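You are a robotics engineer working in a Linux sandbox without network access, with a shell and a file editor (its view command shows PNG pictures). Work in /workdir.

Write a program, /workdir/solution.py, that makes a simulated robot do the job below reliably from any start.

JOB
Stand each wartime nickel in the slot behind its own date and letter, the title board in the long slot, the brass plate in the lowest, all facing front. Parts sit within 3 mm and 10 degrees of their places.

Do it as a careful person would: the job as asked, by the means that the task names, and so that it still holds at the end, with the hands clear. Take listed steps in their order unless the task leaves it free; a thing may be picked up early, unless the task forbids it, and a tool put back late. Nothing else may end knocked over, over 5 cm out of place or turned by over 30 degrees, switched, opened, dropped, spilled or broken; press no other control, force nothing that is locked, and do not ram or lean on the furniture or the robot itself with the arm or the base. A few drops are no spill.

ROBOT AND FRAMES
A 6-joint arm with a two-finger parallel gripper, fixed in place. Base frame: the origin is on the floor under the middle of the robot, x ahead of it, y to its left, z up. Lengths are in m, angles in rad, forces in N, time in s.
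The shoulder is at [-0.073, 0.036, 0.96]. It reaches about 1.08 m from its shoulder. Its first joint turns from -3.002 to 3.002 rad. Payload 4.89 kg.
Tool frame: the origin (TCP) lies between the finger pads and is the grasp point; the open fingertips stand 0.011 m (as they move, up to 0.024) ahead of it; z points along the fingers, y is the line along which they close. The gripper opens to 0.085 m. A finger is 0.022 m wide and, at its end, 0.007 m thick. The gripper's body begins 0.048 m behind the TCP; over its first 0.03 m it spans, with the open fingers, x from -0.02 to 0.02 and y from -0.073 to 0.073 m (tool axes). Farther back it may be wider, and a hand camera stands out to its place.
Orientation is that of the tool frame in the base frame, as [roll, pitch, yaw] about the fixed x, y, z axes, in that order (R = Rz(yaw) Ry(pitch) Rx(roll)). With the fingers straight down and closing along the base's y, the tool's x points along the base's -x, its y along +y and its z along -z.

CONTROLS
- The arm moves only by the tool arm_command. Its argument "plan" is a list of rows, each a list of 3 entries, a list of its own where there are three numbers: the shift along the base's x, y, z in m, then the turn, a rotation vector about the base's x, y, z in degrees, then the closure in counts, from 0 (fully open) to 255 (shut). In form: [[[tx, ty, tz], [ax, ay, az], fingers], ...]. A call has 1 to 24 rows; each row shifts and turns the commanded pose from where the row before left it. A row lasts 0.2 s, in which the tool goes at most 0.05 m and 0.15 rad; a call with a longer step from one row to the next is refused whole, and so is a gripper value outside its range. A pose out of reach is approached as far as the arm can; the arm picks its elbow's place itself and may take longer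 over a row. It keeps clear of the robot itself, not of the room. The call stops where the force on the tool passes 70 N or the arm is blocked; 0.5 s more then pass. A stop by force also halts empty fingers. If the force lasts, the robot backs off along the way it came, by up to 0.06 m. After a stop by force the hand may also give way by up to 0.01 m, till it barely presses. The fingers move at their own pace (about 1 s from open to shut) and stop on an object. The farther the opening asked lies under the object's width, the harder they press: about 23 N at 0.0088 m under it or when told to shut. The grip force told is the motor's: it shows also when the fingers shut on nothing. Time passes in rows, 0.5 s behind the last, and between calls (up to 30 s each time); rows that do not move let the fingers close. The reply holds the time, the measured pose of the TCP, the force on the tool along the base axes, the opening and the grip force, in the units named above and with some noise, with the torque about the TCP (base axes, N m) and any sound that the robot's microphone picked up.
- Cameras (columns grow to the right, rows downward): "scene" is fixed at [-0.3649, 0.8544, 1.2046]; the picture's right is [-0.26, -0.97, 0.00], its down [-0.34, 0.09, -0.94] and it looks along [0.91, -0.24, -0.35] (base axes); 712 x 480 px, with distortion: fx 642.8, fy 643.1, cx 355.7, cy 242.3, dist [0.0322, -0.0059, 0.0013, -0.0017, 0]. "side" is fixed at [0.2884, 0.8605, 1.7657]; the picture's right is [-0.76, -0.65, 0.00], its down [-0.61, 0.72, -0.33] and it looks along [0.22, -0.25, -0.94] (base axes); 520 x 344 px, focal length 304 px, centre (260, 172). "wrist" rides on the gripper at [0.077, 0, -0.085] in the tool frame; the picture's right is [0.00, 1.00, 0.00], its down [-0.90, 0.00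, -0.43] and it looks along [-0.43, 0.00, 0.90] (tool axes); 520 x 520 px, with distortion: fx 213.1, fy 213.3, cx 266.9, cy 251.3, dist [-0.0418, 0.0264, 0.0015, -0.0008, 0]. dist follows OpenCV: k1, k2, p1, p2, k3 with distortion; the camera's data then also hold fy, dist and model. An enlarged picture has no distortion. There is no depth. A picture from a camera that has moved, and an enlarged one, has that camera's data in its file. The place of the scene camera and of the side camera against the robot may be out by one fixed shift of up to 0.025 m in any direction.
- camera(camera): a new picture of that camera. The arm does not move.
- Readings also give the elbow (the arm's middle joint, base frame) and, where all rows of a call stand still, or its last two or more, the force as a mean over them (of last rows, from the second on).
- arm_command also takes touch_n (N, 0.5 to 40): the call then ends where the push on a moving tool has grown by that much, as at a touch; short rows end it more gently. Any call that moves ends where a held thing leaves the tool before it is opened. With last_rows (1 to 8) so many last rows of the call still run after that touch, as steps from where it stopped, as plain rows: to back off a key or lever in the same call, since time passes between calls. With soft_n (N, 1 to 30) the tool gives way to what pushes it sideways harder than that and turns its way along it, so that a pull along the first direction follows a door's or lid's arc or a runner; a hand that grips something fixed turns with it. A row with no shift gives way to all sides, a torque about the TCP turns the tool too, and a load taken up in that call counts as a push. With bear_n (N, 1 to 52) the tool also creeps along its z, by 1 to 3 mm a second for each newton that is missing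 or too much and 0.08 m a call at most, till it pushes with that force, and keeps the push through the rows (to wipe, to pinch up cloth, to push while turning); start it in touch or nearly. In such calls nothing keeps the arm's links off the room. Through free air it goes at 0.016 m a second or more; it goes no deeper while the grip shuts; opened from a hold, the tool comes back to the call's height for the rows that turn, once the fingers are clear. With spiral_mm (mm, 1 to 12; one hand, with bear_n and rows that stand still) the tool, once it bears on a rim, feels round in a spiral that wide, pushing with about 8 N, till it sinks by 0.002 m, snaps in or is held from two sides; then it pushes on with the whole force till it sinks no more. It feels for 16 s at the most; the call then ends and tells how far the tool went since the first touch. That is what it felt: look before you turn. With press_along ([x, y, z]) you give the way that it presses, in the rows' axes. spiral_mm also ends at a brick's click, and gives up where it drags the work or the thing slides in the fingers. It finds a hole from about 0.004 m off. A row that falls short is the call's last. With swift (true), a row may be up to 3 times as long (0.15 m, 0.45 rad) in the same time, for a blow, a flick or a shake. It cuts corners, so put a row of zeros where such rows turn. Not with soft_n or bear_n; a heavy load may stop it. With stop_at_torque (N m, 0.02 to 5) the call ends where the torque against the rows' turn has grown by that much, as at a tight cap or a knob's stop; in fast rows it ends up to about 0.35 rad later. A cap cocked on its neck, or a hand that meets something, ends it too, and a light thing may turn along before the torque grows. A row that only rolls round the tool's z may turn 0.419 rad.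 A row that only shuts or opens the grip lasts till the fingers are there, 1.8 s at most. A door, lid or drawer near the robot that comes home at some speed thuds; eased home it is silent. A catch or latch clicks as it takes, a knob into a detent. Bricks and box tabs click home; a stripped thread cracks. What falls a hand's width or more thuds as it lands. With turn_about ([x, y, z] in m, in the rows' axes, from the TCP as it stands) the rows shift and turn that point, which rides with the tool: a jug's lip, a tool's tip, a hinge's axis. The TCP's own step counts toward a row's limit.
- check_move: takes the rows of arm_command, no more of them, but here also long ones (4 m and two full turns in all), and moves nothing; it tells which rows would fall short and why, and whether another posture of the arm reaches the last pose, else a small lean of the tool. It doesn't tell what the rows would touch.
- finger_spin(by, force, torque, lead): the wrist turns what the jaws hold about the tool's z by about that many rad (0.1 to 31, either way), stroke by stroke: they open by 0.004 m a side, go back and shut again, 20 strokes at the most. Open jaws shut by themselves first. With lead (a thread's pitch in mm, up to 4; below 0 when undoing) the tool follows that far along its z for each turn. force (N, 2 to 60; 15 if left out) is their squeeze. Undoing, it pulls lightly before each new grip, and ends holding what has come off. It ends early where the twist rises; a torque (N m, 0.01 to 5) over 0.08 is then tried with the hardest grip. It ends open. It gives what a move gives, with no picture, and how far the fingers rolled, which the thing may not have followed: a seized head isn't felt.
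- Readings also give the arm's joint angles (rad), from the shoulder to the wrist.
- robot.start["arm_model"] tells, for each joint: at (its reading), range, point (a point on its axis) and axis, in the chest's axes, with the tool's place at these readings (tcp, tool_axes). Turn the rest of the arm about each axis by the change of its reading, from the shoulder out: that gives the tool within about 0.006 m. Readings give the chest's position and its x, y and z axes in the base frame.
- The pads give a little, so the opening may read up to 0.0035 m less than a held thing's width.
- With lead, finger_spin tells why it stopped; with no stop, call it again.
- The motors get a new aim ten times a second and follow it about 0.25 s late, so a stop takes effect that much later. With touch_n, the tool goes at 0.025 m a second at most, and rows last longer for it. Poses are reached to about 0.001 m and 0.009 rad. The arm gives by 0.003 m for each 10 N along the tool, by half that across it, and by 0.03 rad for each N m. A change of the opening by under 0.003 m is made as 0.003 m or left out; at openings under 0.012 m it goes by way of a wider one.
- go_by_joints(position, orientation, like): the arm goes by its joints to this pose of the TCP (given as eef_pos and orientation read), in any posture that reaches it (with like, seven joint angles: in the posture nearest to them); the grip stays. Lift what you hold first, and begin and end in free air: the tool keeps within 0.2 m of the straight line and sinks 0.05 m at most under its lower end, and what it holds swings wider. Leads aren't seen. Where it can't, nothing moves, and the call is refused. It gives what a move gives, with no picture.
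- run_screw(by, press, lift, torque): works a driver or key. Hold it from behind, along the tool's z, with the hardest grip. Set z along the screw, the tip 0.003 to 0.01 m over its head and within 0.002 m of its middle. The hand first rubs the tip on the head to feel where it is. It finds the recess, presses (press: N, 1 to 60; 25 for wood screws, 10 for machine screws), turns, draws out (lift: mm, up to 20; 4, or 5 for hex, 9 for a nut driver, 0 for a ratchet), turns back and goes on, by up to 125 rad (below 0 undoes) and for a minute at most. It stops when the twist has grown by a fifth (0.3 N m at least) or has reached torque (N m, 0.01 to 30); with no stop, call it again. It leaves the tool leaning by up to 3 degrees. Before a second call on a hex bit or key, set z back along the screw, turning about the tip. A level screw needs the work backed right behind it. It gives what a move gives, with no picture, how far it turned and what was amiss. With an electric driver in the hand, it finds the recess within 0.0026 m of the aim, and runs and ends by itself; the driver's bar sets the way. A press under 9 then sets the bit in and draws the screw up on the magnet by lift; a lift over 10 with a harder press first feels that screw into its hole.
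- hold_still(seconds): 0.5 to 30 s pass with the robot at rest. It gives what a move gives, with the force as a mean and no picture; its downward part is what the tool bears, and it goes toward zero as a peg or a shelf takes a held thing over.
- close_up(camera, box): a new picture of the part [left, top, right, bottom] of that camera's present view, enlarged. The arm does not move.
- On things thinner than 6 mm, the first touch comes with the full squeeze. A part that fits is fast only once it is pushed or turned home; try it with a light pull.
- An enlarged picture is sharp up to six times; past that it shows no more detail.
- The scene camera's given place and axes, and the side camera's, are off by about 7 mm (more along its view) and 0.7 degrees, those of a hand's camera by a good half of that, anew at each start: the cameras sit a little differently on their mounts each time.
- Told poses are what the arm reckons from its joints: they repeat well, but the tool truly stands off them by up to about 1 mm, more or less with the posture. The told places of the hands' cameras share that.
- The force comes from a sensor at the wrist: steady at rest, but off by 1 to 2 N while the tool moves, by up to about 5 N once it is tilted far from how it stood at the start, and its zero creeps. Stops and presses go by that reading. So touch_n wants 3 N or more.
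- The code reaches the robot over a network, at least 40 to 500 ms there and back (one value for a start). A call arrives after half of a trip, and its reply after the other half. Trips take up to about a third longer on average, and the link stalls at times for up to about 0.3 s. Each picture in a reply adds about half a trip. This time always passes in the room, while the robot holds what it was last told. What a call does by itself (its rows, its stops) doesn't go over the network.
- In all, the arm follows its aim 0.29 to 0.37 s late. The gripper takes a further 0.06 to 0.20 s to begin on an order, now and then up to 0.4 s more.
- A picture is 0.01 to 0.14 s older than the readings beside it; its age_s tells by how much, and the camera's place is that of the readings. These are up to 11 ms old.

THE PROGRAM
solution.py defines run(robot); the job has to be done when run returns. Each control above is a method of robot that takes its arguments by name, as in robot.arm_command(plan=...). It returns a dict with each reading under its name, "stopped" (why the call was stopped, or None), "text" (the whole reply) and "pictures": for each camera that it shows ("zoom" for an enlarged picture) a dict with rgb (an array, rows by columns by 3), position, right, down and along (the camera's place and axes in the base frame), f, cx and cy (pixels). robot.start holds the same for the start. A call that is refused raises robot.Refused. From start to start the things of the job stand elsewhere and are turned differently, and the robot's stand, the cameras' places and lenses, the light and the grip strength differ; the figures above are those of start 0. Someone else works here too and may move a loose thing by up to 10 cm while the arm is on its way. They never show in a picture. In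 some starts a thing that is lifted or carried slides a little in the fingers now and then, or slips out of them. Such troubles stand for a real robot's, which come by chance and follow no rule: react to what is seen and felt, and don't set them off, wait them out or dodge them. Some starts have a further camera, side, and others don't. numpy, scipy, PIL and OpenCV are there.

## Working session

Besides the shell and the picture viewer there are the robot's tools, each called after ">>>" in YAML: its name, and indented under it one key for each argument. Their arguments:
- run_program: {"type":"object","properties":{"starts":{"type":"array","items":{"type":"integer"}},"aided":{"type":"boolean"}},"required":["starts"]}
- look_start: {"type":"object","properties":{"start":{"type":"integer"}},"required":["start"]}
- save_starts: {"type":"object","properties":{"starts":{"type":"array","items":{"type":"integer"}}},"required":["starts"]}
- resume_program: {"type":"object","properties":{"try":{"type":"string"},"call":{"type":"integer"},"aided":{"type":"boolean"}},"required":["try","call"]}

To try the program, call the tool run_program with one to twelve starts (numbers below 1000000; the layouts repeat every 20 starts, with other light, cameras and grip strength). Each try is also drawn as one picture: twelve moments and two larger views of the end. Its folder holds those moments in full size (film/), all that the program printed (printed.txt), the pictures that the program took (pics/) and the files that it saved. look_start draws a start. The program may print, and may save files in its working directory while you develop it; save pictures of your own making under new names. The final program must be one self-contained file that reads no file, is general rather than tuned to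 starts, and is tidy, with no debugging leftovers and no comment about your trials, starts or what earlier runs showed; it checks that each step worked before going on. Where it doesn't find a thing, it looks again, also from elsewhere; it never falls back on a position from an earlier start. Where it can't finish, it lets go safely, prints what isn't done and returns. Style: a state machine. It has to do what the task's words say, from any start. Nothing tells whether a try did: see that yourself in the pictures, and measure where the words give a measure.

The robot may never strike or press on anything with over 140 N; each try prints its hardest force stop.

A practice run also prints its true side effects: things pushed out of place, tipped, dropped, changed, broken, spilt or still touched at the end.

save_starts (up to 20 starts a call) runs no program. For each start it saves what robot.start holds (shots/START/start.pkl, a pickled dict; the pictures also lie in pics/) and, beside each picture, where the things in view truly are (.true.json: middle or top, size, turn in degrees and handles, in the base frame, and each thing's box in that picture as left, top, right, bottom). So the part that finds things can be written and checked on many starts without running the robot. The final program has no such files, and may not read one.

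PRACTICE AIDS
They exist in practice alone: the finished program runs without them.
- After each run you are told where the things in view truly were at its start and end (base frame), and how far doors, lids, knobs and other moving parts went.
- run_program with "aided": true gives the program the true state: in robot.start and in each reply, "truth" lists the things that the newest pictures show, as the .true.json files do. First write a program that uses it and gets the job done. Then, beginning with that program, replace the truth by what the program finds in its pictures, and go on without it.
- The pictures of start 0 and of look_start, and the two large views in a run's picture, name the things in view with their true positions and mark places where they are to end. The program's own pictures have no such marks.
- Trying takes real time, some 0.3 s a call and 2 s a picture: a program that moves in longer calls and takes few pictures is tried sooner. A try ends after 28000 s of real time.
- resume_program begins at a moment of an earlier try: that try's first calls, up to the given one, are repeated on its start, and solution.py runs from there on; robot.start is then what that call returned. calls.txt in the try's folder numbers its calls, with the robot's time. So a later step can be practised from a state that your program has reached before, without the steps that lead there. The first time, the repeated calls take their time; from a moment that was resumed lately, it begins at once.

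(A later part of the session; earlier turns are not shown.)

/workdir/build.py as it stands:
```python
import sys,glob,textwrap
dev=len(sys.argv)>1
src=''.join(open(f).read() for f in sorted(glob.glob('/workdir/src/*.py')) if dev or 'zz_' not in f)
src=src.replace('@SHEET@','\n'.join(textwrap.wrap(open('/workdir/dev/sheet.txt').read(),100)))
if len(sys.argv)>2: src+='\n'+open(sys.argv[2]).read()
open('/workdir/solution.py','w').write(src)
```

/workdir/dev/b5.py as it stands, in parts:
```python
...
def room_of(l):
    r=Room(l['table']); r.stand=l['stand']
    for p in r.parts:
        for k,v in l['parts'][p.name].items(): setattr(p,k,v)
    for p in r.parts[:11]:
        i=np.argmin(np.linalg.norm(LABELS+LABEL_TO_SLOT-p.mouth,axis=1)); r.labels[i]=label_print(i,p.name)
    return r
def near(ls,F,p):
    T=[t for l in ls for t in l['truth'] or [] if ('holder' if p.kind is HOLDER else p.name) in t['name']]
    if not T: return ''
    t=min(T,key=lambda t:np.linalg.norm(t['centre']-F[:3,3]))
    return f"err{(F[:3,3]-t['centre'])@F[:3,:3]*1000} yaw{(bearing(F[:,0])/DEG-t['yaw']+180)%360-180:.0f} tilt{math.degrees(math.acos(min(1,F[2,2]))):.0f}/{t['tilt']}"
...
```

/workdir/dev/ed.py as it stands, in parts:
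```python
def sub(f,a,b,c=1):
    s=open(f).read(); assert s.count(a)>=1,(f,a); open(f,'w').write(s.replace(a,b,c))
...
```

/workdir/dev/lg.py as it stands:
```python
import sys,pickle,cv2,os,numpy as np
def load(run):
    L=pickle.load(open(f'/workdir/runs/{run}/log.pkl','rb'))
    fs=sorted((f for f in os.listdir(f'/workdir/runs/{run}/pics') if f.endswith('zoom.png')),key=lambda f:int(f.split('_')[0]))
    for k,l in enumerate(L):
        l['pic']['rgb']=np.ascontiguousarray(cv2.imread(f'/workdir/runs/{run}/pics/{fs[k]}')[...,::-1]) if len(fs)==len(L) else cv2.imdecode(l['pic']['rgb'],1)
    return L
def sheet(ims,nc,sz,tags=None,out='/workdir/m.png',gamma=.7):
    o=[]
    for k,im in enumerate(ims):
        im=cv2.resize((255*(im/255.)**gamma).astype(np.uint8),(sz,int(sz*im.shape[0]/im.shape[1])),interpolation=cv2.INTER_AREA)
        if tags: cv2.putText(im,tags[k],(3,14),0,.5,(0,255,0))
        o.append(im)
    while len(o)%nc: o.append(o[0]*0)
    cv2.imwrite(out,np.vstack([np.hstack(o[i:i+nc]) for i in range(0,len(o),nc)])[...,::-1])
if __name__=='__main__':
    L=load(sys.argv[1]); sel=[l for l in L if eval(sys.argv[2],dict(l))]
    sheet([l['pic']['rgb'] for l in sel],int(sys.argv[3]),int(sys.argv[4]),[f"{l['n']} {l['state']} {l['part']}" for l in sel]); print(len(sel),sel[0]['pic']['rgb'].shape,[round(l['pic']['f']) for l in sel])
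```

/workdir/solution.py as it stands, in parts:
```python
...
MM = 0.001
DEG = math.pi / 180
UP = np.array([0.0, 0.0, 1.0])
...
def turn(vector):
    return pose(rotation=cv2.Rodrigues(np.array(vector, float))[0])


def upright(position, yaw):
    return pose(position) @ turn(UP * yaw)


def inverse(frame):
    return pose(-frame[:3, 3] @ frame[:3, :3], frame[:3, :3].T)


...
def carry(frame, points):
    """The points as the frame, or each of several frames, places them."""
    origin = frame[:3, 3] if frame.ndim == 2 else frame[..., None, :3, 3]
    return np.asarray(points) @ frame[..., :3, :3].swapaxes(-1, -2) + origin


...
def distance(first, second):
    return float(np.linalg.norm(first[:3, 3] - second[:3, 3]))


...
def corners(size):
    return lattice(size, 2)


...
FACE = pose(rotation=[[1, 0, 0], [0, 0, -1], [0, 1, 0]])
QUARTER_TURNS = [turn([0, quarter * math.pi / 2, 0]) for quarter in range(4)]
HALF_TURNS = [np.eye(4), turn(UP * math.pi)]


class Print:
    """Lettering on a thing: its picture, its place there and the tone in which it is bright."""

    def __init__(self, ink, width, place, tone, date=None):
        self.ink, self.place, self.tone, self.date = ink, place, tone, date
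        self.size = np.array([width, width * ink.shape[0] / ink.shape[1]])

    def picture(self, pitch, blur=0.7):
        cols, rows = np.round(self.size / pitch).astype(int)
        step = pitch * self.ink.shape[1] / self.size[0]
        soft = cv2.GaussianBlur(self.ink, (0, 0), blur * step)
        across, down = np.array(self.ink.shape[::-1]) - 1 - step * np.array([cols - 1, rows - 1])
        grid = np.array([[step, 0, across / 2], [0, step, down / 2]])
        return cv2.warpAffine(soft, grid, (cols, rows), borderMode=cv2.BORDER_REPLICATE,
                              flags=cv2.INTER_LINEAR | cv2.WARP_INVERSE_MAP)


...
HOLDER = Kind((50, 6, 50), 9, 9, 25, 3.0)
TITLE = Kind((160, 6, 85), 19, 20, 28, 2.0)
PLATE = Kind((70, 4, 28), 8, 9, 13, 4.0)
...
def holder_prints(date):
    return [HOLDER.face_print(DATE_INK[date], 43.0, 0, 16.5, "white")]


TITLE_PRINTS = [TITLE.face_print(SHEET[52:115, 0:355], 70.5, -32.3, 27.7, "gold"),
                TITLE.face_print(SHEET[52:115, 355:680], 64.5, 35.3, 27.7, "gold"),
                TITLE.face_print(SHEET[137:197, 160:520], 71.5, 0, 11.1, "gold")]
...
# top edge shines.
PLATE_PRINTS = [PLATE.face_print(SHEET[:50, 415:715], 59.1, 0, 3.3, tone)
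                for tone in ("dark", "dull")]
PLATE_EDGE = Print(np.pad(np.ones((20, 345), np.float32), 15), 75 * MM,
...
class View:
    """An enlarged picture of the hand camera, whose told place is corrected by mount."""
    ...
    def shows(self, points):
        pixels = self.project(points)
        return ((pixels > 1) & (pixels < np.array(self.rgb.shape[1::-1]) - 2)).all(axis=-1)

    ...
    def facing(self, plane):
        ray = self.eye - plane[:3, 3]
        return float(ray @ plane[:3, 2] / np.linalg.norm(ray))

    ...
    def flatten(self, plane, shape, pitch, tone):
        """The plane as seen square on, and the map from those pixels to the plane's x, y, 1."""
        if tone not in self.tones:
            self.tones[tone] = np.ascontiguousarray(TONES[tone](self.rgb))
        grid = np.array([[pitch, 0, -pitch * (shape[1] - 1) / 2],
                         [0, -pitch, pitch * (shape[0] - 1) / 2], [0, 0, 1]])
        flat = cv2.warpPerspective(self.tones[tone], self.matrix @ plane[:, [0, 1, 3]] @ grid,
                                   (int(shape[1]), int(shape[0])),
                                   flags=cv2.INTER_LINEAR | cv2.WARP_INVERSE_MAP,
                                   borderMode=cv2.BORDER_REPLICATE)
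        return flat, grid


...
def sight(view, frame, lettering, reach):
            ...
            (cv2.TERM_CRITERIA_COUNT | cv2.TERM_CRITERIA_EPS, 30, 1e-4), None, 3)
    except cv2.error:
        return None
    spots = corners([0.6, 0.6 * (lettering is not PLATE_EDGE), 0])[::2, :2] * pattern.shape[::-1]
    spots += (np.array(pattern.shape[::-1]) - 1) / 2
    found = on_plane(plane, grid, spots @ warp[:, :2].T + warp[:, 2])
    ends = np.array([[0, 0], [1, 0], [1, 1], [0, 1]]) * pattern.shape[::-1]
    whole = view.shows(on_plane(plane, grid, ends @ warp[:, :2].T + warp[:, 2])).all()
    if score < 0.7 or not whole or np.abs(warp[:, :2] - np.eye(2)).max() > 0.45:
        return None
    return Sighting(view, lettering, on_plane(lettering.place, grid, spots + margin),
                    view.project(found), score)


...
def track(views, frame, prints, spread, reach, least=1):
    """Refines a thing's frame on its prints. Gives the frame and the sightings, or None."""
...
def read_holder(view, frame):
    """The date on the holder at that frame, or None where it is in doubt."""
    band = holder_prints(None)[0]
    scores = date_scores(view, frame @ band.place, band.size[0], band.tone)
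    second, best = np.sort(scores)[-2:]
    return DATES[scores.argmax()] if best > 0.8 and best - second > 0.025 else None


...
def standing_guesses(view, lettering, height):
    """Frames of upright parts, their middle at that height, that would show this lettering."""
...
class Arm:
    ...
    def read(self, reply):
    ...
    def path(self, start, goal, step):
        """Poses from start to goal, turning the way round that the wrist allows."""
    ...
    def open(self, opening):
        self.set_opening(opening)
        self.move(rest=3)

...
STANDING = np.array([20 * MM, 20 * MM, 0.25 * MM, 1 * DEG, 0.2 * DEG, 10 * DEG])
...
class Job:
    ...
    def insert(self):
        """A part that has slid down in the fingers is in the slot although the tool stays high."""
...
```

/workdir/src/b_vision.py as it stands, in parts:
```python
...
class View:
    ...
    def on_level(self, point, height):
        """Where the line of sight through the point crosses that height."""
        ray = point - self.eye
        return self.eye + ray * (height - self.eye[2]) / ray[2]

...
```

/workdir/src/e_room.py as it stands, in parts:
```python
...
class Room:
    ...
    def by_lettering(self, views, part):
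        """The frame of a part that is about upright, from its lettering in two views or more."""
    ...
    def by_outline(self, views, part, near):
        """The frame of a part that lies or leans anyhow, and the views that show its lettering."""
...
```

```bash
cd /workdir && cp -r src old/src_v4 && cat dev/ed.py && cat > /tmp/e1.py <<'E'
import sys; sys.path.insert(0,'/workdir/dev'); from ed import *
sub(A,'''        return cv2.warpAffine(soft, grid, (cols, rows), borderMode=cv2.BORDER_REPLICATE,
                              flags=cv2.INTER_LINEAR | cv2.WARP_INVERSE_MAP)
''','''        picture = cv2.warpAffine(soft, grid, (cols, rows), borderMode=cv2.BORDER_REPLICATE,
                                 flags=cv2.INTER_LINEAR | cv2.WARP_INVERSE_MAP)
        return without_sheen(picture, pitch, self.tone)
''')
sub(A,'''class Print:''','''def without_sheen(flat, pitch, tone):
    """Words on brass are faint beside its sheen, so in their tones only the strokes are kept."""
    if tone not in BRASS_TONES:
        return flat
    return flat - cv2.GaussianBlur(flat, (0, 1), 3 * MM / pitch)


class Print:''')
sub(A,'''HALF_TURNS = [np.eye(4), turn(UP * math.pi)]
''','''HALF_TURNS = [np.eye(4), turn(UP * math.pi)]
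BRASS_TONES = ("etched", "dull")
''')
sub(A,'''0, 3.3, tone)
                for tone in ("dark", "dull")]''','''0, 3.3, tone) for tone in BRASS_TONES]''')
sub(B,'''         "dull":''','''         "etched": lambda rgb: 255 - rgb[..., 0],
         "dull":''')
sub(B,'''        return flat, grid
''','''        return without_sheen(flat, pitch, tone), grid
''')
E
python3 /tmp/e1.py && python3 build.py && cat > dev/q4.py <<'E'
import sys; sys.path[:0]=['/workdir','/workdir/dev']
from solution import *; import lg, pickle
np.set_printoptions(precision=2,suppress=True,linewidth=200)
D=pickle.load(open('/tmp/plate.pkl','rb'))[int(sys.argv[1])::2]
for d in D:
    l,T=d['l'],d['T']; v=View(l['pic'],l['mount']); F=upright(T['centre'],T['yaw']*DEG); out=''
    if v.facing(F@FACE)>.2 and v.shows(carry(F,corners(PLATE.size))).all():
        f=track([v],F,PLATE_PRINTS,STANDING,.006)
        out=f"T {[round(s.score,2) for s in f[1]]} {(inverse(F)@f[0])[:3,3]*1000}" if f else 'T miss'
    if l['state']=='survey':
      for g in standing_guesses(v,PLATE_PRINTS[0],l['table']+.022):
        f=track([v],g,PLATE_PRINTS,STANDING,.006)
        if f: out+=f" {'G' if distance(f[0],F)<.012 else 'FALSE'}{[round(s.score,2) for s in f[1]]}"
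    if out: print(d['run'][1:],l['n'],l['state'][:5],out)
E
export OMP_NUM_THREADS=1; (python3 dev/q4.py 0 > /tmp/a.txt & python3 dev/q4.py 1 > /tmp/b.txt; wait); cat /tmp/a.txt /tmp/b.txt | sort
```

```text
def sub(f,a,b,c=1):
    s=open(f).read(); assert s.count(a)>=1,(f,a); open(f,'w').write(s.replace(a,b,c))
def between(f,a,b,new):
    s=open(f).read(); i=s.index(a); j=s.index(b,i) if b else len(s); open(f,'w').write(s[:i]+new+s[j:])
A,B,B2,C,D,R,J,Z=[f'/workdir/src/{n}.py' for n in 'a_model b_vision b_vision2 c_arm d_plan e_room f_job zz_dev'.split()]
12_start0 16 surve T [0.86, 0.8] [-0.8   2.06  0.05] G[0.86, 0.79]
12_start0 331 sight T [0.97, 0.94] [-1.   -0.43  0.37]
12_start4 16 surve T [0.86, 0.8] [-1.44  0.82  0.01] G[0.86, 0.8]
12_start4 22 surve T [0.96, 0.93] [-0.97  2.7   0.05] G[0.96, 0.93]
12_start4 431 sight T [0.97, 0.96] [-0.03  1.13  0.06]
12_start5 16 surve T [0.94, 0.92] [-1.7  -0.34  0.03] G[0.94, 0.92]
12_start5 20 surve T [0.95, 0.92] [-0.99 -1.57  0.02] G[0.95, 0.92]
12_start5 705 sight T [0.92, 0.9] [ 0.05 -1.52 -0.06]
12_start5 707 sight T [0.87, 0.85] [ 0.61 -1.83 -0.21]
12_start5 711 sight T [0.96, 0.94] [ 0.5  -0.19  0.2 ]
12_start5 713 sight T [0.95, 0.93] [ 0.5  -0.74 -0.04]
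12_start5 726 sight T [0.96, 0.93] [ 0.46 -0.3   0.37]
12_start5 728 sight T [0.95, 0.93] [ 0.35 -0.57 -0.06]
12_start6 16 surve T [0.91, 0.87] [-1.44 -1.2   0.03] G[0.91, 0.86]
12_start6 22 surve T [0.96, 0.92] [-0.96 -1.48  0.01] G[0.96, 0.92]
12_start6 454 sight T [0.97, 0.96] [-0.78 -2.2   0.05]
14_start10 16 surve T [0.92, 0.89] [0.42 0.49 0.04] G[0.92, 0.9]
14_start10 378 sight T [0.97, 0.96] [0.16 0.64 0.04]
14_start11 16 surve T [0.9, 0.83] [0.19 3.8  0.06] G[0.89, 0.82]
14_start11 22 surve T [0.94, 0.87] [1.79 2.88 0.08] G[0.93, 0.86]
14_start11 362 sight T [0.96, 0.94] [0.75 0.95 0.14]
14_start13 16 surve T [0.95, 0.89] [0.16 0.77 0.04] G[0.95, 0.88]
14_start13 401 sight T [0.98, 0.96] [ 0.94  0.34 -0.01]
14_start14 16 surve T [0.93, 0.83] [ 0.19 -0.4   0.05] G[0.94, 0.85]
14_start14 455 sight T [0.97, 0.96] [ 1.25 -0.07  0.01]
14_start15 16 surve T [0.94, 0.86] [-0.67  2.38  0.05] G[0.95, 0.86]
14_start15 333 sight T [0.97, 0.94] [-0.22  0.39  0.46]
14_start3 16 surve T [0.89, 0.81] [-0.39  1.65  0.04]
14_start3 22 surve T [0.96, 0.9] [0.64 1.99 0.07] G[0.96, 0.89]
14_start3 382 sight T [0.95, 0.93] [ 0.88 -0.74  0.1 ]
15_start1 16 surve T [0.92, 0.88] [-0.1   2.42  0.03] G[0.92, 0.88]
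15_start1 329 sight T [0.98, 0.95] [0.79 1.08 0.27]
15_start12 16 surve T [0.93, 0.85] [ 0.67 -2.18  0.02] G[0.93, 0.86]
15_start12 975 sight T [0.97, 0.95] [-0.09 -0.73 -0.24]
15_start2 16 surve T [0.86, 0.81] [-1.14  0.54  0.04] G[0.85, 0.78]
15_start2 524 sight T [0.97, 0.95] [-0.02  0.31 -0.1 ]
15_start7 16 surve T [0.93, 0.83] [ 0.35 -0.88  0.03] G[0.93, 0.83]
15_start7 20 surve T [0.92, 0.83] [ 0.48 -0.53  0.04] G[0.92, 0.83]
15_start7 31 surve T [0.96, 0.88] [ 0.42 -0.41  0.05] G[0.96, 0.89]
15_start7 444 sight T [0.95, 0.92] [-0.17 -1.15 -0.21]
15_start8 16 surve T [0.93, 0.82] [-0.13  1.23  0.03] G[0.93, 0.82]
15_start8 20 surve T [0.94, 0.84] [0.13 0.77 0.04] G[0.94, 0.84]
15_start8 387 sight T [0.96, 0.93] [0.35 0.36 0.11]
15_start9 16 surve T [0.94, 0.82] [-3.33  0.9   0.04] G[0.94, 0.82]
15_start9 22 surve T [0.95, 0.89] [-2.1   1.94  0.07] G[0.95, 0.88]
15_start9 501 sight T [0.97, 0.94] [-1.26  0.2   0.17]
16_start36 16 surve T [0.88, 0.79] [-0.25  0.92  0.05] G[0.88, 0.79]
16_start36 22 surve T [0.93, 0.85] [-0.29  0.66  0.04] G[0.93, 0.85]
16_start36 24 surve  G[0.94, 0.88]
16_start37 16 surve T [0.83, 0.78] [-1.33 -1.28  0.03]
16_start37 20 surve T [0.94, 0.86] [-1.25 -1.13  0.05] G[0.94, 0.86]
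16_start37 326 sight T [0.95, 0.92] [-0.13 -0.21 -0.04]
16_start38 16 surve T [0.93, 0.85] [-1.5   0.84  0.04] G[0.93, 0.85]
16_start39 16 surve T [0.93, 0.9] [-0.31  3.05  0.04] G[0.93, 0.9]
16_start39 322 sight T [0.98, 0.95] [-0.18  1.33  0.25]
16_start40 16 surve T [0.84, 0.8] [0.29 3.54 0.03]
16_start40 22 surve T [0.96, 0.9] [1.69 2.42 0.07] G[0.96, 0.9]
16_start40 331 sight T [0.97, 0.94] [0.41 1.2  0.67]
16_start41 16 surve T [0.92, 0.81] [0.49 3.73 0.06] G[0.92, 0.81]
16_start41 20 surve T [0.84, 0.78] [-0.18  4.14  0.06] G[0.84, 0.78]
16_start42 16 surve T [0.93, 0.88] [-1.36  2.05  0.03] G[0.93, 0.88]
16_start42 323 sight T [0.97, 0.95] [-0.23  0.34  0.11]
16_start43 16 surve T [0.91, 0.86] [ 1.97 -0.82  0.02] G[0.91, 0.86]
16_start43 22 surve T [0.96, 0.93] [1.91 1.96 0.01] G[0.96, 0.93]
16_start43 351 sight T [0.95, 0.95] [ 2.4  -0.22 -0.1 ]
16_start44 16 surve T [0.87, 0.8] [0.78 1.15 0.05] G[0.87, 0.8]
16_start44 22 surve T [0.97, 0.91] [1.69 0.19 0.04] G[0.97, 0.91]
16_start44 379 sight T [0.96, 0.93] [ 0.5  -0.6   0.16]
16_start45 16 surve T [0.94, 0.87] [-0.8   0.13  0.07] G[0.94, 0.87]
16_start45 20 surve T [0.92, 0.83] [-0.8  -0.31  0.05] G[0.92, 0.83]
16_start45 30 surve T [0.95, 0.89] [-0.39 -0.13  0.05] G[0.95, 0.89]
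16_start45 352 sight T [0.96, 0.93] [-0.35 -0.71 -0.06]
16_start46 16 surve T [0.9, 0.83] [2.1  1.87 0.04] G[0.9, 0.82]
16_start46 485 sight T [0.97, 0.96] [1.82 1.01 0.31]
16_start47 16 surve T [0.85, 0.76] [0.57 1.6  0.05] G[0.85, 0.76]
16_start47 20 surve T [0.85, 0.78] [0.92 1.41 0.03]
```

```bash
cd /workdir && export OMP_NUM_THREADS=1; (python3 dev/b5.py "state=='verify' and part=='brass plate'" $(cd runs; ls -d 012* 014* 015* 016*) 2>&1 | cut -c1-170 > /tmp/a.txt &
cat > /tmp/b6.py <<'E'
import sys; sys.path[:0]=['/workdir','/workdir/dev']
from b5 import *
for run in ['016_start36','016_start38','016_start47']:
    L=load(run); i=0; k=0
    while i<len(L) and k<9:
        l=L[i]; j=i+1
        while j<len(L) and (L[j]['state'],L[j]['part'])==(l['state'],l['part']) and L[j]['n']-L[j-1]['n']<=4 and j-i<4: j+=1
        ls=L[i:j]; i=j
        if l['state']!='search' or l['part']!='brass plate' or len(ls)<4: continue
        r=room_of(l); p=r.named[l['part']]; V=[View(m['pic'],m['mount']) for m in ls]; p.shade=np.array([.39,.98,4.3]); k+=1
        spot=np.mean([v.on_level(v.eye+np.linalg.inv(v.matrix[:,:3])@[260,260,1],.785) for v in V],0)
        f=r.by_lettering(V,p) or r.by_outline(V,p,spot); print(run[2:],l['n'],'search',f and (len(f[1]),near(ls,f[0],p)),flush=True)
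E
timeout 500 python3 /tmp/b6.py > /tmp/b.txt 2>&1; wait); cat /tmp/a.txt /tmp/b.txt
```

```text
2_start0 407 verify brass plate 1 placed=True seen2 [ 1.1  0.2 -0.4] [ 0.9 -0.4 -0.3] err[-1.6 -0.4  1.5] yaw-1 tilt1/0
2_start4 458 verify brass plate 1 placed=True seen2 [ 0.1 -0.  -0.4] [ 1.  -1.1 -0.4] err[0.  1.2 0.1] yaw-0 tilt2/0
2_start4 494 verify brass plate 1 placed=True seen2 [ 0.2 -0.1 -0.2] [ 1.  -0.7 -0.5] err[ 0.1  1.1 -0. ] yaw-0 tilt1/0
2_start4 529 verify brass plate 1 placed=True seen2 [ 0.5 -0.1 -0.3] [ 1.1 -1.1 -0.8] err[ 0.2  1.1 -0.1] yaw-1 tilt2/0
2_start4 586 verify brass plate 1 placed=True seen2 [ 0.5  0.  -0.3] [ 1.1 -1.3 -0.3] err[ 0.3  1.2 -0.2] yaw-1 tilt2/0
2_start5 849 verify brass plate 1 placed=True seen2 [-0.4 -0.4 -0.3] [ 0.7 -0.5 -0.3] err[ 0.6 -1.   0.3] yaw1 tilt1/0
2_start5 906 verify brass plate 1 placed=True seen2 [-0.6 -0.3 -0.6] [ 0.7 -0.5 -0.3] err[ 0.4 -1.   0.1] yaw-0 tilt1/0
2_start5 947 verify brass plate 1 placed=True seen2 [-0.2  0.1 -0.3] [ 0.8 -0.6 -0.2] err[ 0.5 -0.7  0.4] yaw-0 tilt1/0
2_start5 1002 verify brass plate 1 placed=True seen2 [ 0.1  0.1 -0.2] [ 0.8 -0.5 -0.5] err[ 0.8 -0.6  0.2] yaw1 tilt1/0
2_start6 480 verify brass plate 1 placed=True seen1 [-1.5  0.3 -3.6] [-1.3  3.5  0.3] err[ 1.  -0.9 -3.2] yaw0 tilt4/1
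2_start6 516 verify brass plate 1 placed=True seen1 [-1.2  0.4 -2.8] [-1.2  2.7  0.7] err[ 1.1 -0.7 -2.2] yaw1 tilt3/1
4_start10 401 verify brass plate 2 placed=True seen0 [-0.1  0.2 -0.3] [-0.1  0.3 -0.1] err[-0.9 -0.1  0.8] yaw-0 tilt1/1
4_start11 390 verify brass plate 1 placed=True seen2 [-0.1 -0.4  0.7] [ 0.6  0.1 -0.2] err[ 1.1 -1.2  1.3] yaw-0 tilt0/1
4_start13 420 verify brass plate 1 placed=True seen2 [ 0.2 -0.4  0.6] [ 1.   0.2 -0. ] err[-1.1  0.5  0.7] yaw1 tilt0/1
4_start14 476 verify brass plate 1 placed=True seen2 [-0.1 -0.3  0.4] [ 0.7 -0.9 -0.3] err[0.8 0.9 1.1] yaw0 tilt1/0
4_start15 352 verify brass plate 1 placed=True seen2 [ 0.  -0.6  0. ] [ 0.7 -0.6 -0. ] err[ 0.  -0.3  1.3] yaw-0 tilt1/0
4_start3 408 verify brass plate 1 placed=True seen2 [ 0.  -0.4  0.9] [0.8 0.3 0.5] err[ 0.5 -0.1  1.6] yaw-0 tilt1/1
5_start1 357 verify brass plate 1 placed=True seen2 [ 0.3 -0.3 -0.2] [ 0.9 -0.4 -0.2] err[1.1 1.2 0.5] yaw0 tilt1/0
5_start12 1002 verify brass plate 1 placed=True seen2 [ 0.5 -0.5 -0.1] [ 1.1 -0.8 -0.6] err[ 0.1 -0.5 -0.2] yaw-1 tilt1/0
5_start2 550 verify brass plate 1 placed=True seen2 [-0.5 -0.5 -0.4] [ 0.6 -0.5 -0.3] err[ 0.   0.6 -0.5] yaw-0 tilt1/0
5_start7 470 verify brass plate 1 placed=True seen2 [ 0.  -0.4 -0.4] [ 1.1 -0.6 -0.4] err[ 0.6 -0.3 -0.3] yaw0 tilt1/0
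5_start8 411 verify brass plate 1 placed=True seen2 [ 0.4 -0.5 -0.2] [ 0.6 -0.5 -0.3] err[1.  0.7 0.3] yaw-0 tilt1/0
5_start9 527 verify brass plate 1 placed=True seen2 [-0.3 -0.5 -0.3] [ 0.8 -0.7 -0.7] err[-1.4  0.7  0.4] yaw0 tilt1/0
6_start37 348 verify brass plate 1 placed=True seen2 [-0.  -0.3 -0.4] [ 0.9 -0.4 -0.4] err[ 0.1 -0.7 -0.3] yaw0 tilt1/0
6_start39 346 verify brass plate 1 placed=True seen2 [ 0.5 -0.5 -0.2] [ 0.9 -0.3 -0.3] err[-0.5  1.8  0.5] yaw-0 tilt1/0
6_start40 354 verify brass plate 1 placed=True seen2 [ 0.3 -0.3 -0.4] [ 0.7 -0.9 -0.4] err[0.1 1.4 0.9] yaw-1 tilt1/0
6_start41 406 verify brass plate 1 placed=True seen2 [ 0.5 -0.2 -0.4] [ 0.9 -1.  -0.6] err[-0.4  1.8  0.2] yaw-1 tilt1/0
6_start42 340 verify brass plate 1 placed=True seen2 [ 0.  -0.4 -0.3] [ 0.9 -0.4 -0.3] err[-0.8  0.3  0.2] yaw-0 tilt1/0
6_start43 376 verify brass plate 1 placed=True seen2 [-1.1  0.5 -2.6] [-0.6  2.5  1.2] err[-2.   3.9 -2.5] yaw1 tilt3/1
6_start44 418 verify brass plate 1 placed=True seen2 [ 0.4 -0.4 -0.2] [ 0.9 -0.4 -0.4] err[ 0.3 -0.3  0.5] yaw-0 tilt1/0
6_start45 371 verify brass plate 1 placed=True seen2 [ 0.4 -0.4 -0.5] [ 0.9 -0.7 -0.6] err[-0.2  0.2 -0.2] yaw-1 tilt1/0
6_start46 522 verify brass plate 1 placed=True seen1 [-1.7  0.2 -2.6] [-0.9  1.9  0.1] err[-2.3  2.  -1.6] yaw0 tilt3/1
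   [outline 0.16 tint [ 0.   0.4 -1.  -1. ]] 6_start36 376 search None
   [outline 0.38 tint [0.  0.2 0.6 0.6]] 6_start36 385 search None
   [outline 0.32 tint [-0.7  1.   0.8  0.5]] 6_start36 393 search None
   [outline 0.24 tint [-0.2  0.7  0.3  0. ]] 6_start36 402 search None
   [outline 0.36 tint [0.  0.9 0.9 1. ]] 6_start36 412 search None
   [outline 0.30 tint [ 0.7  0.  -0.4  0. ]] 6_start36 420 search None
   [outline 0.19 tint [0.  0.  0.3 0. ]] 6_start36 429 search None
   [outline 0.23 tint [ 0.5  0.6 -1.  -0.6]] 6_start36 451 search None
   [outline 0.46 tint [0.5 0.2 0.5 0.5]] 6_start36 459 search (0, 'err[143.6  12.5 786. ] yaw97 tilt93/0')
   [outline 0.14 tint [-0.9  0.   0.   0. ]] 6_start38 504 search None
   [outline 0.17 tint [ 0.  -1.  -1.  -0.2]] 6_start38 513 search None
   [outline 0.20 tint [-1.  -0.9 -1.  -1. ]] 6_start38 522 search None
   [outline 0.12 tint [ 0.  0. -1. -0.]] 6_start38 532 search None
   [outline 0.36 tint [0.4 0.6 0.8 0.3]] 6_start38 540 search None
   [outline 0.20 tint [-0.1 -0.7 -0.  -0.6]] 6_start38 548 search None
   [outline 0.24 tint [0.9 0.  0.  0. ]] 6_start38 559 search None
   [outline 0.14 tint [ 0. -1. -1.  0.]] 6_start38 568 search None
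   [outline 0.16 tint [-1.  0.  0.  0.]] 6_start38 577 search None
   [outline 0.37 tint [-0.9 -1.  -0.5 -1. ]] 6_start47 363 search None
   [outline 0.43 tint [-1. -1. -1. -1.]] 6_start47 372 search None
   [outline 0.46 tint [-1. -1. -1. -1.]] 6_start47 392 search None
   [outline 0.39 tint [-1. -1. -1. -1.]] 6_start47 412 search None
   [outline 0.42 tint [-1. -1. -1. -1.]] 6_start47 420 search None
   [outline 0.46 tint [-1. -1. -1. -1.]] 6_start47 447 search None
   [outline 0.47 tint [-1. -1. -1. -1.]] 6_start47 471 search None
   [outline 0.43 tint [-1. -1. -1. -1.]] 6_start47 479 search None
```

```bash
cd /workdir && cat > dev/q5.py <<'E'
import sys; sys.path[:0]=['/workdir','/workdir/dev']
import re
src=open('/workdir/solution.py').read().replace("if score < 0.7 or not whole","if score < 0.55 or not whole")
exec(src)
import pickle
np.set_printoptions(precision=2,suppress=True,linewidth=200)
D=pickle.load(open('/tmp/plate.pkl','rb'))[int(sys.argv[1])::2]
for d in D:
    l=d['l']
    if l['state']!='survey': continue
    v=View(l['pic'],l['mount']); out=''
    for kind,prints,key in ((TITLE,TITLE_PRINTS,'title'),(PLATE,PLATE_PRINTS,'brass'),(HOLDER,holder_prints(None),'holder')):
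      for g in standing_guesses(v,prints[0],l['table']+.008+kind.size[2]/2):
        f=track([v],g,prints,STANDING,.006)
        if f:
            ok=any(key in t['name'] and np.linalg.norm(t['centre']-f[0][:3,3])<.015 for t in l['truth'])
            sc=[round(s.score,2) for s in f[1]]
            if not ok and max(sc)>.6 or ok and (max(sc)<.8 or kind is TITLE): out+=f" {key}:{'G' if ok else 'FALSE'}{sc}"+(f"{read_holder(v,f[0])}" if kind is HOLDER else '')
    if out: print(d['run'][1:],l['n'],out,flush=True)
E
export OMP_NUM_THREADS=1; (timeout 550 python3 dev/q5.py 0 > /tmp/a.txt & timeout 550 python3 dev/q5.py 1 > /tmp/b.txt; wait); cat /tmp/a.txt /tmp/b.txt | sort | cut -c1-220
```

```text
12_start0 18  title:G[0.96, 0.95, 0.97]
12_start4 18  title:G[0.97, 0.97, 0.97]
12_start4 20  title:G[0.95, 0.95, 0.96]
12_start5 18  title:G[0.94, 0.93, 0.98]
12_start5 22  title:G[0.95, 0.93, 0.96]
12_start6 18  title:G[0.96, 0.94, 0.96]
12_start6 20  title:G[0.94, 0.95, 0.95] brass:FALSE[0.66] holder:FALSE[0.76]None
14_start10 18  title:G[0.96, 0.97, 0.97]
14_start11 18  title:G[0.9, 0.89, 0.92] holder:FALSE[0.74]None holder:FALSE[0.73]None
14_start11 20  title:G[0.88, 0.88, 0.87]
14_start13 18  title:G[0.97, 0.95, 0.94] title:FALSE[0.66] holder:FALSE[0.73]None
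14_start14 18  title:G[0.95, 0.91, 0.96]
14_start15 18  title:G[0.95, 0.94, 0.96]
14_start3 18  title:G[0.95, 0.94, 0.94] holder:FALSE[0.76]None
14_start3 20  title:G[0.92, 0.91, 0.92]
15_start1 18  title:G[0.94, 0.92, 0.95]
15_start12 18  title:G[0.95, 0.96, 0.97] holder:FALSE[0.79]None
15_start2 16  title:FALSE[0.64]
15_start2 18  title:G[0.95, 0.96, 0.94] holder:FALSE[0.77]None
15_start7 18  title:G[0.93, 0.95, 0.94] holder:FALSE[0.78]None holder:FALSE[0.76]None
15_start7 22  title:G[0.96, 0.94, 0.96] title:FALSE[0.65] holder:FALSE[0.78]None holder:FALSE[0.81]None
15_start8 18  title:G[0.93, 0.92, 0.94] holder:FALSE[0.78]None
15_start9 18  title:G[0.91, 0.86, 0.93]
15_start9 20  title:G[0.94, 0.94, 0.91]
16_start36 18  title:G[0.88, 0.84, 0.92] holder:FALSE[0.78]None
16_start36 20  title:G[0.87, 0.89, 0.89] title:FALSE[0.66] holder:FALSE[0.84]None
16_start37 18  title:G[0.93, 0.93, 0.94]
16_start38 18  title:G[0.96, 0.95, 0.96] title:FALSE[0.61] holder:FALSE[0.78]None
16_start39 18  title:G[0.97, 0.97, 0.97]
16_start40 18  title:G[0.95, 0.94, 0.95] holder:FALSE[0.81]None holder:FALSE[0.65]None
16_start40 20  title:G[0.91, 0.93, 0.94]
16_start41 18  title:G[0.94, 0.95, 0.95] holder:FALSE[0.74]None
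16_start42 16  title:FALSE[0.64]
16_start42 18  title:G[0.97, 0.97, 0.96]
16_start43 18  title:G[0.97, 0.96, 0.97]
16_start43 20  title:G[0.96, 0.95, 0.94]
16_start44 18  title:G[0.95, 0.94, 0.96] holder:FALSE[0.79]None holder:FALSE[0.79]None
16_start44 20  title:G[0.92, 0.92, 0.95] title:FALSE[0.64] holder:FALSE[0.77]None holder:FALSE[0.79]None
16_start45 18  title:G[0.94, 0.92, 0.96] holder:FALSE[0.79]None
16_start45 22  title:G[0.93, 0.92, 0.94] holder:FALSE[0.78]None holder:FALSE[0.78]None
16_start46 18  title:G[0.96, 0.97, 0.95] brass:FALSE[0.66, 0.56]
16_start47 18  title:G[0.9, 0.92, 0.89] holder:FALSE[0.77]None
16_start47 22  title:G[0.89, 0.88, 0.9] holder:FALSE[0.79]None holder:FALSE[0.69]None
```

```bash
cd /workdir && cat > /tmp/mv.py <<'E'
import pickle,os,numpy as np
for run in sorted(os.listdir('runs')):
    f=f'runs/{run}/log.pkl'
    if not os.path.exists(f): continue
    try: L=pickle.load(open(f,'rb'))
    except Exception: continue
    first={}; out=[]; names=set()
    for l in L:
        if not isinstance(l,dict): continue
        for t in l.get('truth') or []:
            n=t['name']; names.add(n)
            if 'holder' in n or 'title board' in n or 'brass' in n: continue
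            c=np.array(t.get('centre',t.get('top',[0,0,0])))
            old=first.setdefault(n,[])
            d=[np.linalg.norm(c-o) for o in old]
            if not old or min(d)>.008:
                if old and min(d)<.13: out.append(f"{n}@{l.get('n')}:{l.get('state')} {min(d)*1000:.0f}mm")
                old.append(c)
    print(run,out[:6]) if out else None
print(names)
E
python3 /tmp/mv.py
```

```text
004_start15 ['nickel@None:None 59mm', 'nickel@None:None 91mm']
006_start15 ['nickel@None:None 91mm', 'nickel@None:None 59mm']
007_start15 ['stepped coin stand@None:None 65mm', 'nickel@None:None 64mm', 'nickel@None:None 59mm', 'nickel@None:None 23mm', 'nickel@None:None 101mm']
008_start0 ['nickel@34:insert 88mm', 'nickel@119:sight_part 76mm', 'nickel@129:insert 25mm']
010_start1 ['nickel@10:calibrate 67mm', 'nickel@10:calibrate 59mm', 'nickel@114:insert 23mm', 'nickel@157:verify 23mm', 'nickel@182:verify 52mm', 'nickel@245:insert 25mm']
010_start3 ['nickel@4:calibrate 58mm', 'nickel@6:calibrate 67mm', 'nickel@6:calibrate 23mm', 'nickel@53:verify 65mm', 'nickel@53:verify 24mm', 'nickel@286:insert 23mm']
010_start4 ['nickel@10:calibrate 66mm', 'nickel@10:calibrate 59mm', 'nickel@82:lift 27mm', 'nickel@110:insert 23mm', 'nickel@145:sight_slot 24mm', 'nickel@170:verify 53mm']
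010_start5 ['nickel@46:insert 76mm', 'nickel@148:sight_slot 59mm', 'nickel@151:insert 46mm']
010_start7 ['nickel@10:calibrate 67mm', 'nickel@10:calibrate 59mm', 'nickel@65:lift 23mm', 'nickel@107:insert 46mm', 'nickel@300:insert 23mm']
011_start11 ['nickel@8:calibrate 23mm', 'nickel@10:calibrate 67mm', 'nickel@58:drop wartime nickel holder 24mm', 'nickel@84:drop wartime nickel holder 100mm', 'nickel@167:drop brass plate 50mm', 'nickel@175:drop brass plate 24mm']
011_start12 ['nickel@10:calibrate 59mm', 'nickel@37:stand wartime nickel holder 28mm', 'nickel@52:drop wartime nickel holder 113mm', 'nickel@60:stand wartime nickel holder 77mm', 'nickel@149:drop brass plate 24mm']
011_start16 ['nickel@6:calibrate 126mm', 'nickel@10:calibrate 59mm', 'nickel@53:drop wartime nickel holder 46mm', 'nickel@79:drop wartime nickel holder 76mm', 'nickel@139:drop title board 23mm', 'nickel@160:drop brass plate 23mm']
011_start8 ['nickel@10:calibrate 67mm', 'nickel@10:calibrate 59mm', 'nickel@56:drop wartime nickel holder 46mm', 'nickel@64:stand wartime nickel holder 23mm', 'nickel@173:drop brass plate 53mm']
011_start9 ['nickel@10:calibrate 67mm', 'nickel@10:calibrate 59mm', 'nickel@57:drop wartime nickel holder 46mm', 'nickel@78:drop wartime nickel holder 23mm', 'nickel@155:drop brass plate 64mm']
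012_start0 ['nickel@29:sight_slot 59mm', 'nickel@64:verify 24mm', 'nickel@92:sight_part 113mm', 'nickel@127:search 52mm', 'nickel@184:sight_slot 47mm', 'nickel@413:inspect 23mm']
012_start4 ['nickel@10:calibrate 126mm', 'nickel@10:calibrate 59mm', 'nickel@50:sight_part 27mm', 'nickel@76:verify 77mm', 'nickel@301:search 24mm']
012_start5 ['nickel@169:sight_part 23mm', 'nickel@191:search 52mm', 'nickel@319:sight_slot 59mm', 'nickel@543:sight_slot 67mm', 'first nickel board@767:sight_slot 10mm']
012_start6 ['nickel@4:calibrate 58mm', 'nickel@6:calibrate 67mm', 'nickel@8:calibrate 23mm', 'nickel@108:verify 65mm', 'nickel@172:verify 24mm', 'nickel@194:verify 53mm']
014_start10 ['nickel@4:calibrate 112mm', 'nickel@4:calibrate 59mm', 'nickel@6:calibrate 46mm', 'nickel@38:search 77mm', 'nickel@40:search 23mm', 'nickel@68:verify 23mm']
014_start11 ['nickel@8:calibrate 23mm', 'nickel@10:calibrate 67mm', 'nickel@37:sight_slot 58mm', 'nickel@181:verify 79mm', 'nickel@241:verify 24mm', 'nickel@428:search 50mm']
014_start13 ['nickel@6:calibrate 59mm', 'nickel@113:sight_slot 66mm', 'nickel@183:verify 65mm', 'nickel@183:verify 24mm', 'nickel@210:verify 26mm', 'nickel@420:verify 23mm']
014_start14 ['nickel@6:calibrate 89mm', 'nickel@8:calibrate 59mm', 'nickel@20:sight_part 76mm', 'nickel@42:verify 25mm', 'nickel@120:verify 23mm', 'nickel@120:verify 26mm']
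014_start15 ['nickel@10:calibrate 59mm', 'nickel@65:verify 76mm', 'nickel@116:verify 23mm']
014_start3 ['nickel@4:calibrate 58mm', 'nickel@6:calibrate 67mm', 'nickel@6:calibrate 23mm', 'nickel@127:verify 65mm', 'nickel@127:verify 24mm', 'nickel@187:sight_part 76mm']
015_start1 ['nickel@10:calibrate 67mm', 'nickel@10:calibrate 59mm', 'nickel@69:verify 52mm', 'nickel@71:sight_part 23mm', 'nickel@290:sight_slot 23mm', 'nickel@361:verify 23mm']
015_start12 ['nickel@10:calibrate 59mm', 'nickel@74:verify 24mm', 'nickel@98:search 64mm', 'nickel@98:search 24mm', 'nickel@114:search 66mm', 'nickel@120:search 26mm']
015_start2 ['nickel@71:sight_part 23mm', 'nickel@86:sight_slot 58mm', 'nickel@139:search 53mm', 'nickel@188:search 67mm', 'nickel@554:verify 23mm']
015_start7 ['nickel@10:calibrate 67mm', 'nickel@10:calibrate 59mm', 'nickel@111:verify 76mm', 'nickel@235:verify 23mm', 'nickel@362:search 58mm', 'nickel@414:verify 46mm']
015_start8 ['nickel@10:calibrate 67mm', 'nickel@10:calibrate 59mm', 'nickel@70:verify 76mm', 'nickel@120:verify 23mm', 'nickel@326:search 46mm', 'nickel@352:verify 24mm']
015_start9 ['nickel@10:calibrate 67mm', 'nickel@10:calibrate 59mm', 'nickel@105:verify 76mm', 'nickel@107:sight_part 46mm', 'nickel@143:verify 23mm', 'nickel@419:verify 23mm']
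016_start36 ['nickel@10:calibrate 67mm', 'nickel@10:calibrate 59mm', 'nickel@74:verify 89mm', 'nickel@131:verify 52mm', 'nickel@393:search 27mm', 'nickel@398:search 59mm']
016_start37 ['nickel@8:calibrate 66mm', 'nickel@10:calibrate 59mm', 'nickel@71:verify 88mm', 'nickel@121:verify 76mm', 'nickel@350:verify 23mm']
016_start38 ['nickel@10:calibrate 67mm', 'nickel@10:calibrate 59mm', 'nickel@70:verify 53mm', 'nickel@72:sight_part 23mm', 'nickel@525:search 46mm', 'nickel@651:search 23mm']
016_start39 ['nickel@10:calibrate 66mm', 'nickel@10:calibrate 59mm', 'nickel@72:verify 76mm', 'nickel@147:search 47mm', 'nickel@220:verify 23mm']
016_start40 ['nickel@38:sight_slot 59mm', 'nickel@71:verify 76mm', 'nickel@100:sight_part 113mm', 'nickel@118:verify 24mm', 'nickel@181:sight_slot 47mm', 'nickel@356:verify 23mm']
016_start41 ['nickel@10:calibrate 66mm', 'nickel@10:calibrate 59mm', 'nickel@79:verify 76mm', 'nickel@130:verify 23mm', 'nickel@289:sight_slot 23mm', 'nickel@355:search 24mm']
016_start42 ['nickel@64:sight_part 24mm', 'nickel@72:sight_slot 59mm', 'nickel@342:verify 90mm']
016_start43 ['nickel@4:calibrate 59mm', 'nickel@6:calibrate 66mm', 'nickel@6:calibrate 23mm', 'nickel@106:verify 65mm', 'nickel@149:sight_slot 23mm', 'nickel@160:verify 24mm']
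016_start44 ['nickel@10:calibrate 125mm', 'nickel@10:calibrate 58mm', 'nickel@77:verify 76mm', 'nickel@420:verify 23mm']
016_start45 ['nickel@75:sight_slot 59mm', 'nickel@111:verify 23mm', 'nickel@160:verify 52mm', 'nickel@315:sight_slot 67mm', 'nickel@373:verify 23mm']
016_start46 ['nickel@4:calibrate 58mm', 'nickel@6:calibrate 67mm', 'nickel@8:calibrate 23mm', 'nickel@200:verify 65mm', 'nickel@309:verify 50mm', 'nickel@334:verify 24mm']
016_start47 ['nickel@10:calibrate 67mm', 'nickel@10:calibrate 59mm', 'nickel@83:verify 76mm', 'nickel@231:search 27mm', 'nickel@258:verify 23mm', 'nickel@328:sight_slot 23mm']
{'brass plate', 'second nickel board', 'nickel', 'wartime nickel holder', 'first nickel board', 'stepped coin stand', 'title board'}
```

```bash
cd /workdir && cut -c1-175 runs/016_start46/dev.txt | head -64
```

```text
[0-2 t4 c0.9] find_stand   err[-1.4  3.4  1.3] yaw-0.1 tilt0/1 [637.8 679.4 762.3] -155.14
[2-14 t32 c3.2] calibrate  mount[ 2.1 -2.1  0.1 -5.8 -1.1 -0.8] table 0.7622 err[-1.   1.1  1.2] yaw-0.1 tilt1/1 [636.7 681.5 762.2] -155.07
[14-18 t46 c4.7] survey  missing []
[18-20 t55 c0.1] sight_part 1945 D err[ 1.5 -0.6  1.3] yaw-0.4 tilt0/0
[20-29 t74 c0.1] take 1945 D F cost=0.0 z=[ 0.  0. -1.] tilt=0 spare=143 w=0.0065
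[30-33 t84 c0.3] sight_slot 1945 D  err[-0.8  0.8  1.1] yaw-0.1 tilt1/1 [636.3 681.7 762.1] -155.08
    push 12N gap 13.2 at[ 1.2 -0.2 13.2] rot[-0.1  1.3 -0. ] [-2.7, -1.8, 11.1] [0.06, -0.09, -0.01]
[33-39 t100 c0.1] insert 1945 D 
[39-41 t104 c0.3] sight_slot 1945 D  err[-1.1  1.1  1.3] yaw-0.1 tilt1/1 [636.7 681.6 762.3] -155.08
    push 12N gap 13.5 at[ 1.2 -0.5 13.5] rot[-0.1  1.   0.2] [-1.7, 0.3, 11.1] [0.08, -0.15, 0.03]
[41-50 t123 c0.1] insert 1945 D 
    push 19N gap 15.3 at[-0.9 -6.6 15.3] rot[0.2 0.3 0.1] [-4.9, -3.3, 19.6] [0.04, -0.25, -0.03]
    push 12N gap 14.0 at[ 0.5 -0.3 14. ] rot[ 0.   0.2 -0.1] [-1.9, 0.0, 10.5] [0.11, -0.21, 0.02]
    push 12N gap 5.7 at[ 1.6 -0.6  5.7] rot[-0.5  1.2  0.1] [-2.2, -0.7, 11.2] [0.09, -0.14, 0.01]
[50-69 t157 c0.2] feel_about 1945 D 
    noted 1945 D placed=True seen1 [-0.3  0.  -0.5] [-0.2  0.   0. ] err[-0.8  1.6  0.8] yaw-0.1 tilt1/1
[72-74 t165 c0.2] verify 1945 D 
[74-76 t171 c0.1] sight_part 1945 P err[ 1.3 -1.   1.4] yaw-0.4 tilt0/0
[76-85 t191 c0.1] take 1945 P F cost=0.0 z=[-0.3  0.  -1. ] tilt=15 spare=119 w=0.0065
[86-89 t201 c0.3] sight_slot 1945 P  err[-1.   0.9  1. ] yaw-0.1 tilt1/1 [636.5 681.7 762. ] -155.09
    push 12N gap 10.8 at[ 1.3 -0.8 11. ] rot[-0.4  2.7 -0.4] [-2.3, -0.4, 11.5] [0.12, -0.21, -0.03]
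[89-98 t221 c0.1] insert 1945 P 
[98-100 t227 c0.2] sight_slot 1945 P  err[-1.2  1.   1.2] yaw-0.1 tilt1/1 [636.8 681.8 762.2] -155.10
    push 12N gap 12.4 at[ 0.2 -0.5 12.4] rot[-0.   0.3 -0.4] [-1.1, 0.4, 12.0] [0.11, -0.06, -0.1]
[100-109 t247 c0.1] insert 1945 P 
    push 19N gap 13.7 at[ 0.1 -7.3 13.7] rot[ 0.3 -0.5  0. ] [-0.2, -0.7, 19.3] [-0.13, 0.35, 0.0]
    push 12N gap 11.5 at[ 0.7 -1.  11.6] rot[ 0.1  1.9 -0. ] [-0.5, 0.4, 11.0] [0.15, -0.26, -0.01]
    push 12N gap 4.6 at[ 2.6 -1.   4.6] rot[ 0.1 -1.2  0.1] [0.9, 1.8, 12.1] [0.04, 0.14, 0.02]
[109-130 t283 c0.2] feel_about 1945 P 
    noted 1945 P placed=True seen1 [ 0.3  0.1 -0.5] [-0.6 -0.   0. ] err[-0.3  1.1  0.4] yaw-0.1 tilt1/1
[133-136 t295 c0.3] verify 1945 P 
[136-140 t309 c0.2] sight_part 1945 S err[ 1.7 -0.9  1.7] yaw-0.5 tilt0/0
[140-152 t332 c0.1] take 1945 S F cost=0.0 z=[ 0.  0. -1.] tilt=0 spare=45 w=0.0065
[153-156 t341 c0.3] sight_slot 1945 S  err[-1.   0.9  1.2] yaw-0.1 tilt1/1 [636.5 681.8 762.2] -155.10
    push 12N gap 8.4 at[ 0.4 -0.   8.4] rot[-0.2  2.2 -0.5] [-0.7, -0.5, 10.9] [0.09, -0.18, -0.01]
[156-163 t358 c0.1] insert 1945 S 
[163-165 t363 c0.3] sight_slot 1945 S  err[-1.1  1.3  1.1] yaw-0.1 tilt1/1 [636.8 681.5 762.1] -155.08
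    push 12N gap 9.3 at[-0.9  0.4  9.3] rot[-0.1  1.  -0. ] [-1.5, -0.2, 11.3] [0.08, -0.08, -0.05]
[165-174 t382 c0.1] insert 1945 S 
    push 19N gap 9.5 at[-0.8 -6.8  9.5] rot[-0.3 -0.   0.3] [-3.3, -2.5, 18.3] [-0.08, -0.1, -0.01]
    push 12N gap 8.8 at[-0.6 -0.4  8.8] rot[ 0.   1.9 -0.2] [-2.0, -0.1, 12.0] [0.08, -0.18, -0.04]
    push 12N gap 0.7 at[ 2.5 -0.7  0.7] rot[-0.3  0.1  0.3] [0.5, 0.3, 10.9] [-0.08, -0.03, 0.0]
[174-195 t417 c0.2] feel_about 1945 S 
    noted 1945 S placed=True seen1 [ 0.2 -0.  -0.6] [-0.4 -0.1 -0.1] err[-0.2  1.2 -0.1] yaw-0.1 tilt1/1
[198-200 t425 c0.3] verify 1945 S 
[200-202 t429 c0.1] sight_part 1942 P err[ 1.8 -1.4  1.3] yaw-0.3 tilt0/0
[202-213 t450 c0.1] take 1942 P F cost=0.0 z=[-0.5  0.  -0.9] tilt=29 spare=80 w=0.0065
[214-217 t461 c0.4] sight_slot 1942 P  err[-1.2  0.9  1.1] yaw-0.1 tilt1/1 [636.7 681.9 762.1] -155.08
    push 12N gap 8.0 at[-0.4 -0.4  8.2] rot[-0.   1.6 -0.5] [-2.7, -1.5, 13.3] [0.02, -0.01, -0.06]
[217-222 t479 c0.1] insert 1942 P 
[222-225 t485 c0.4] sight_slot 1942 P  err[-1.4  0.9  0.9] yaw-0.1 tilt1/1 [637.  681.9 762. ] -155.08
    push 12N gap 8.4 at[ 0.1 -0.3  8.6] rot[-0.4  1.5 -0.3] [-1.1, 0.2, 12.3] [0.14, -0.03, -0.01]
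[225-234 t507 c0.1] insert 1942 P 
    push 19N gap 9.4 at[-0.5 -7.9  9.4] rot[-0.3  0.1 -0.3] [-0.3, -1.3, 20.5] [-0.2, 0.38, 0.01]
    push 12N gap 7.9 at[ 0.5 -1.   8.2] rot[0.1 2.2 0.2] [-2.6, -1.7, 11.6] [0.11, -0.05, 0.01]
    push 12N gap 0.5 at[ 2.3 -0.9  0.5] rot[-0.1 -0.1  0.3] [0.2, 0.2, 12.7] [0.1, 0.02, 0.02]
[234-252 t539 c0.2] feel_about 1942 P 
    noted 1942 P placed=True seen1 [ 0.  -0.  -0.5] [-0.3 -0.2 -0. ] err[-0.9  1.8  0.7] yaw-0.2 tilt1/1
[255-258 t551 c0.3] verify 1942 P 
[258-262 t566 c0.2] sight_part 1942 S err[ 1.6 -0.7  1.8] yaw-0.5 tilt0/0
[262-267 t581 c0.1] take 1942 S F cost=0.0 z=[-0.3  0.  -1. ] tilt=15 spare=137 w=0.0065
[268-271 t591 c0.4] sight_slot 1942 S  err[-1.1  1.   1. ] yaw-0.1 tilt1/1 [636.7 681.7 762.1] -155.09
    push 12N gap 0.8 at[ 2.5 -0.5  0.8] rot[-0.8  0.1  0.2] [-0.6, -0.7, 10.6] [-0.04, 0.28, 0.02]
[271-276 t607 c0.1] insert 1942 S 
```

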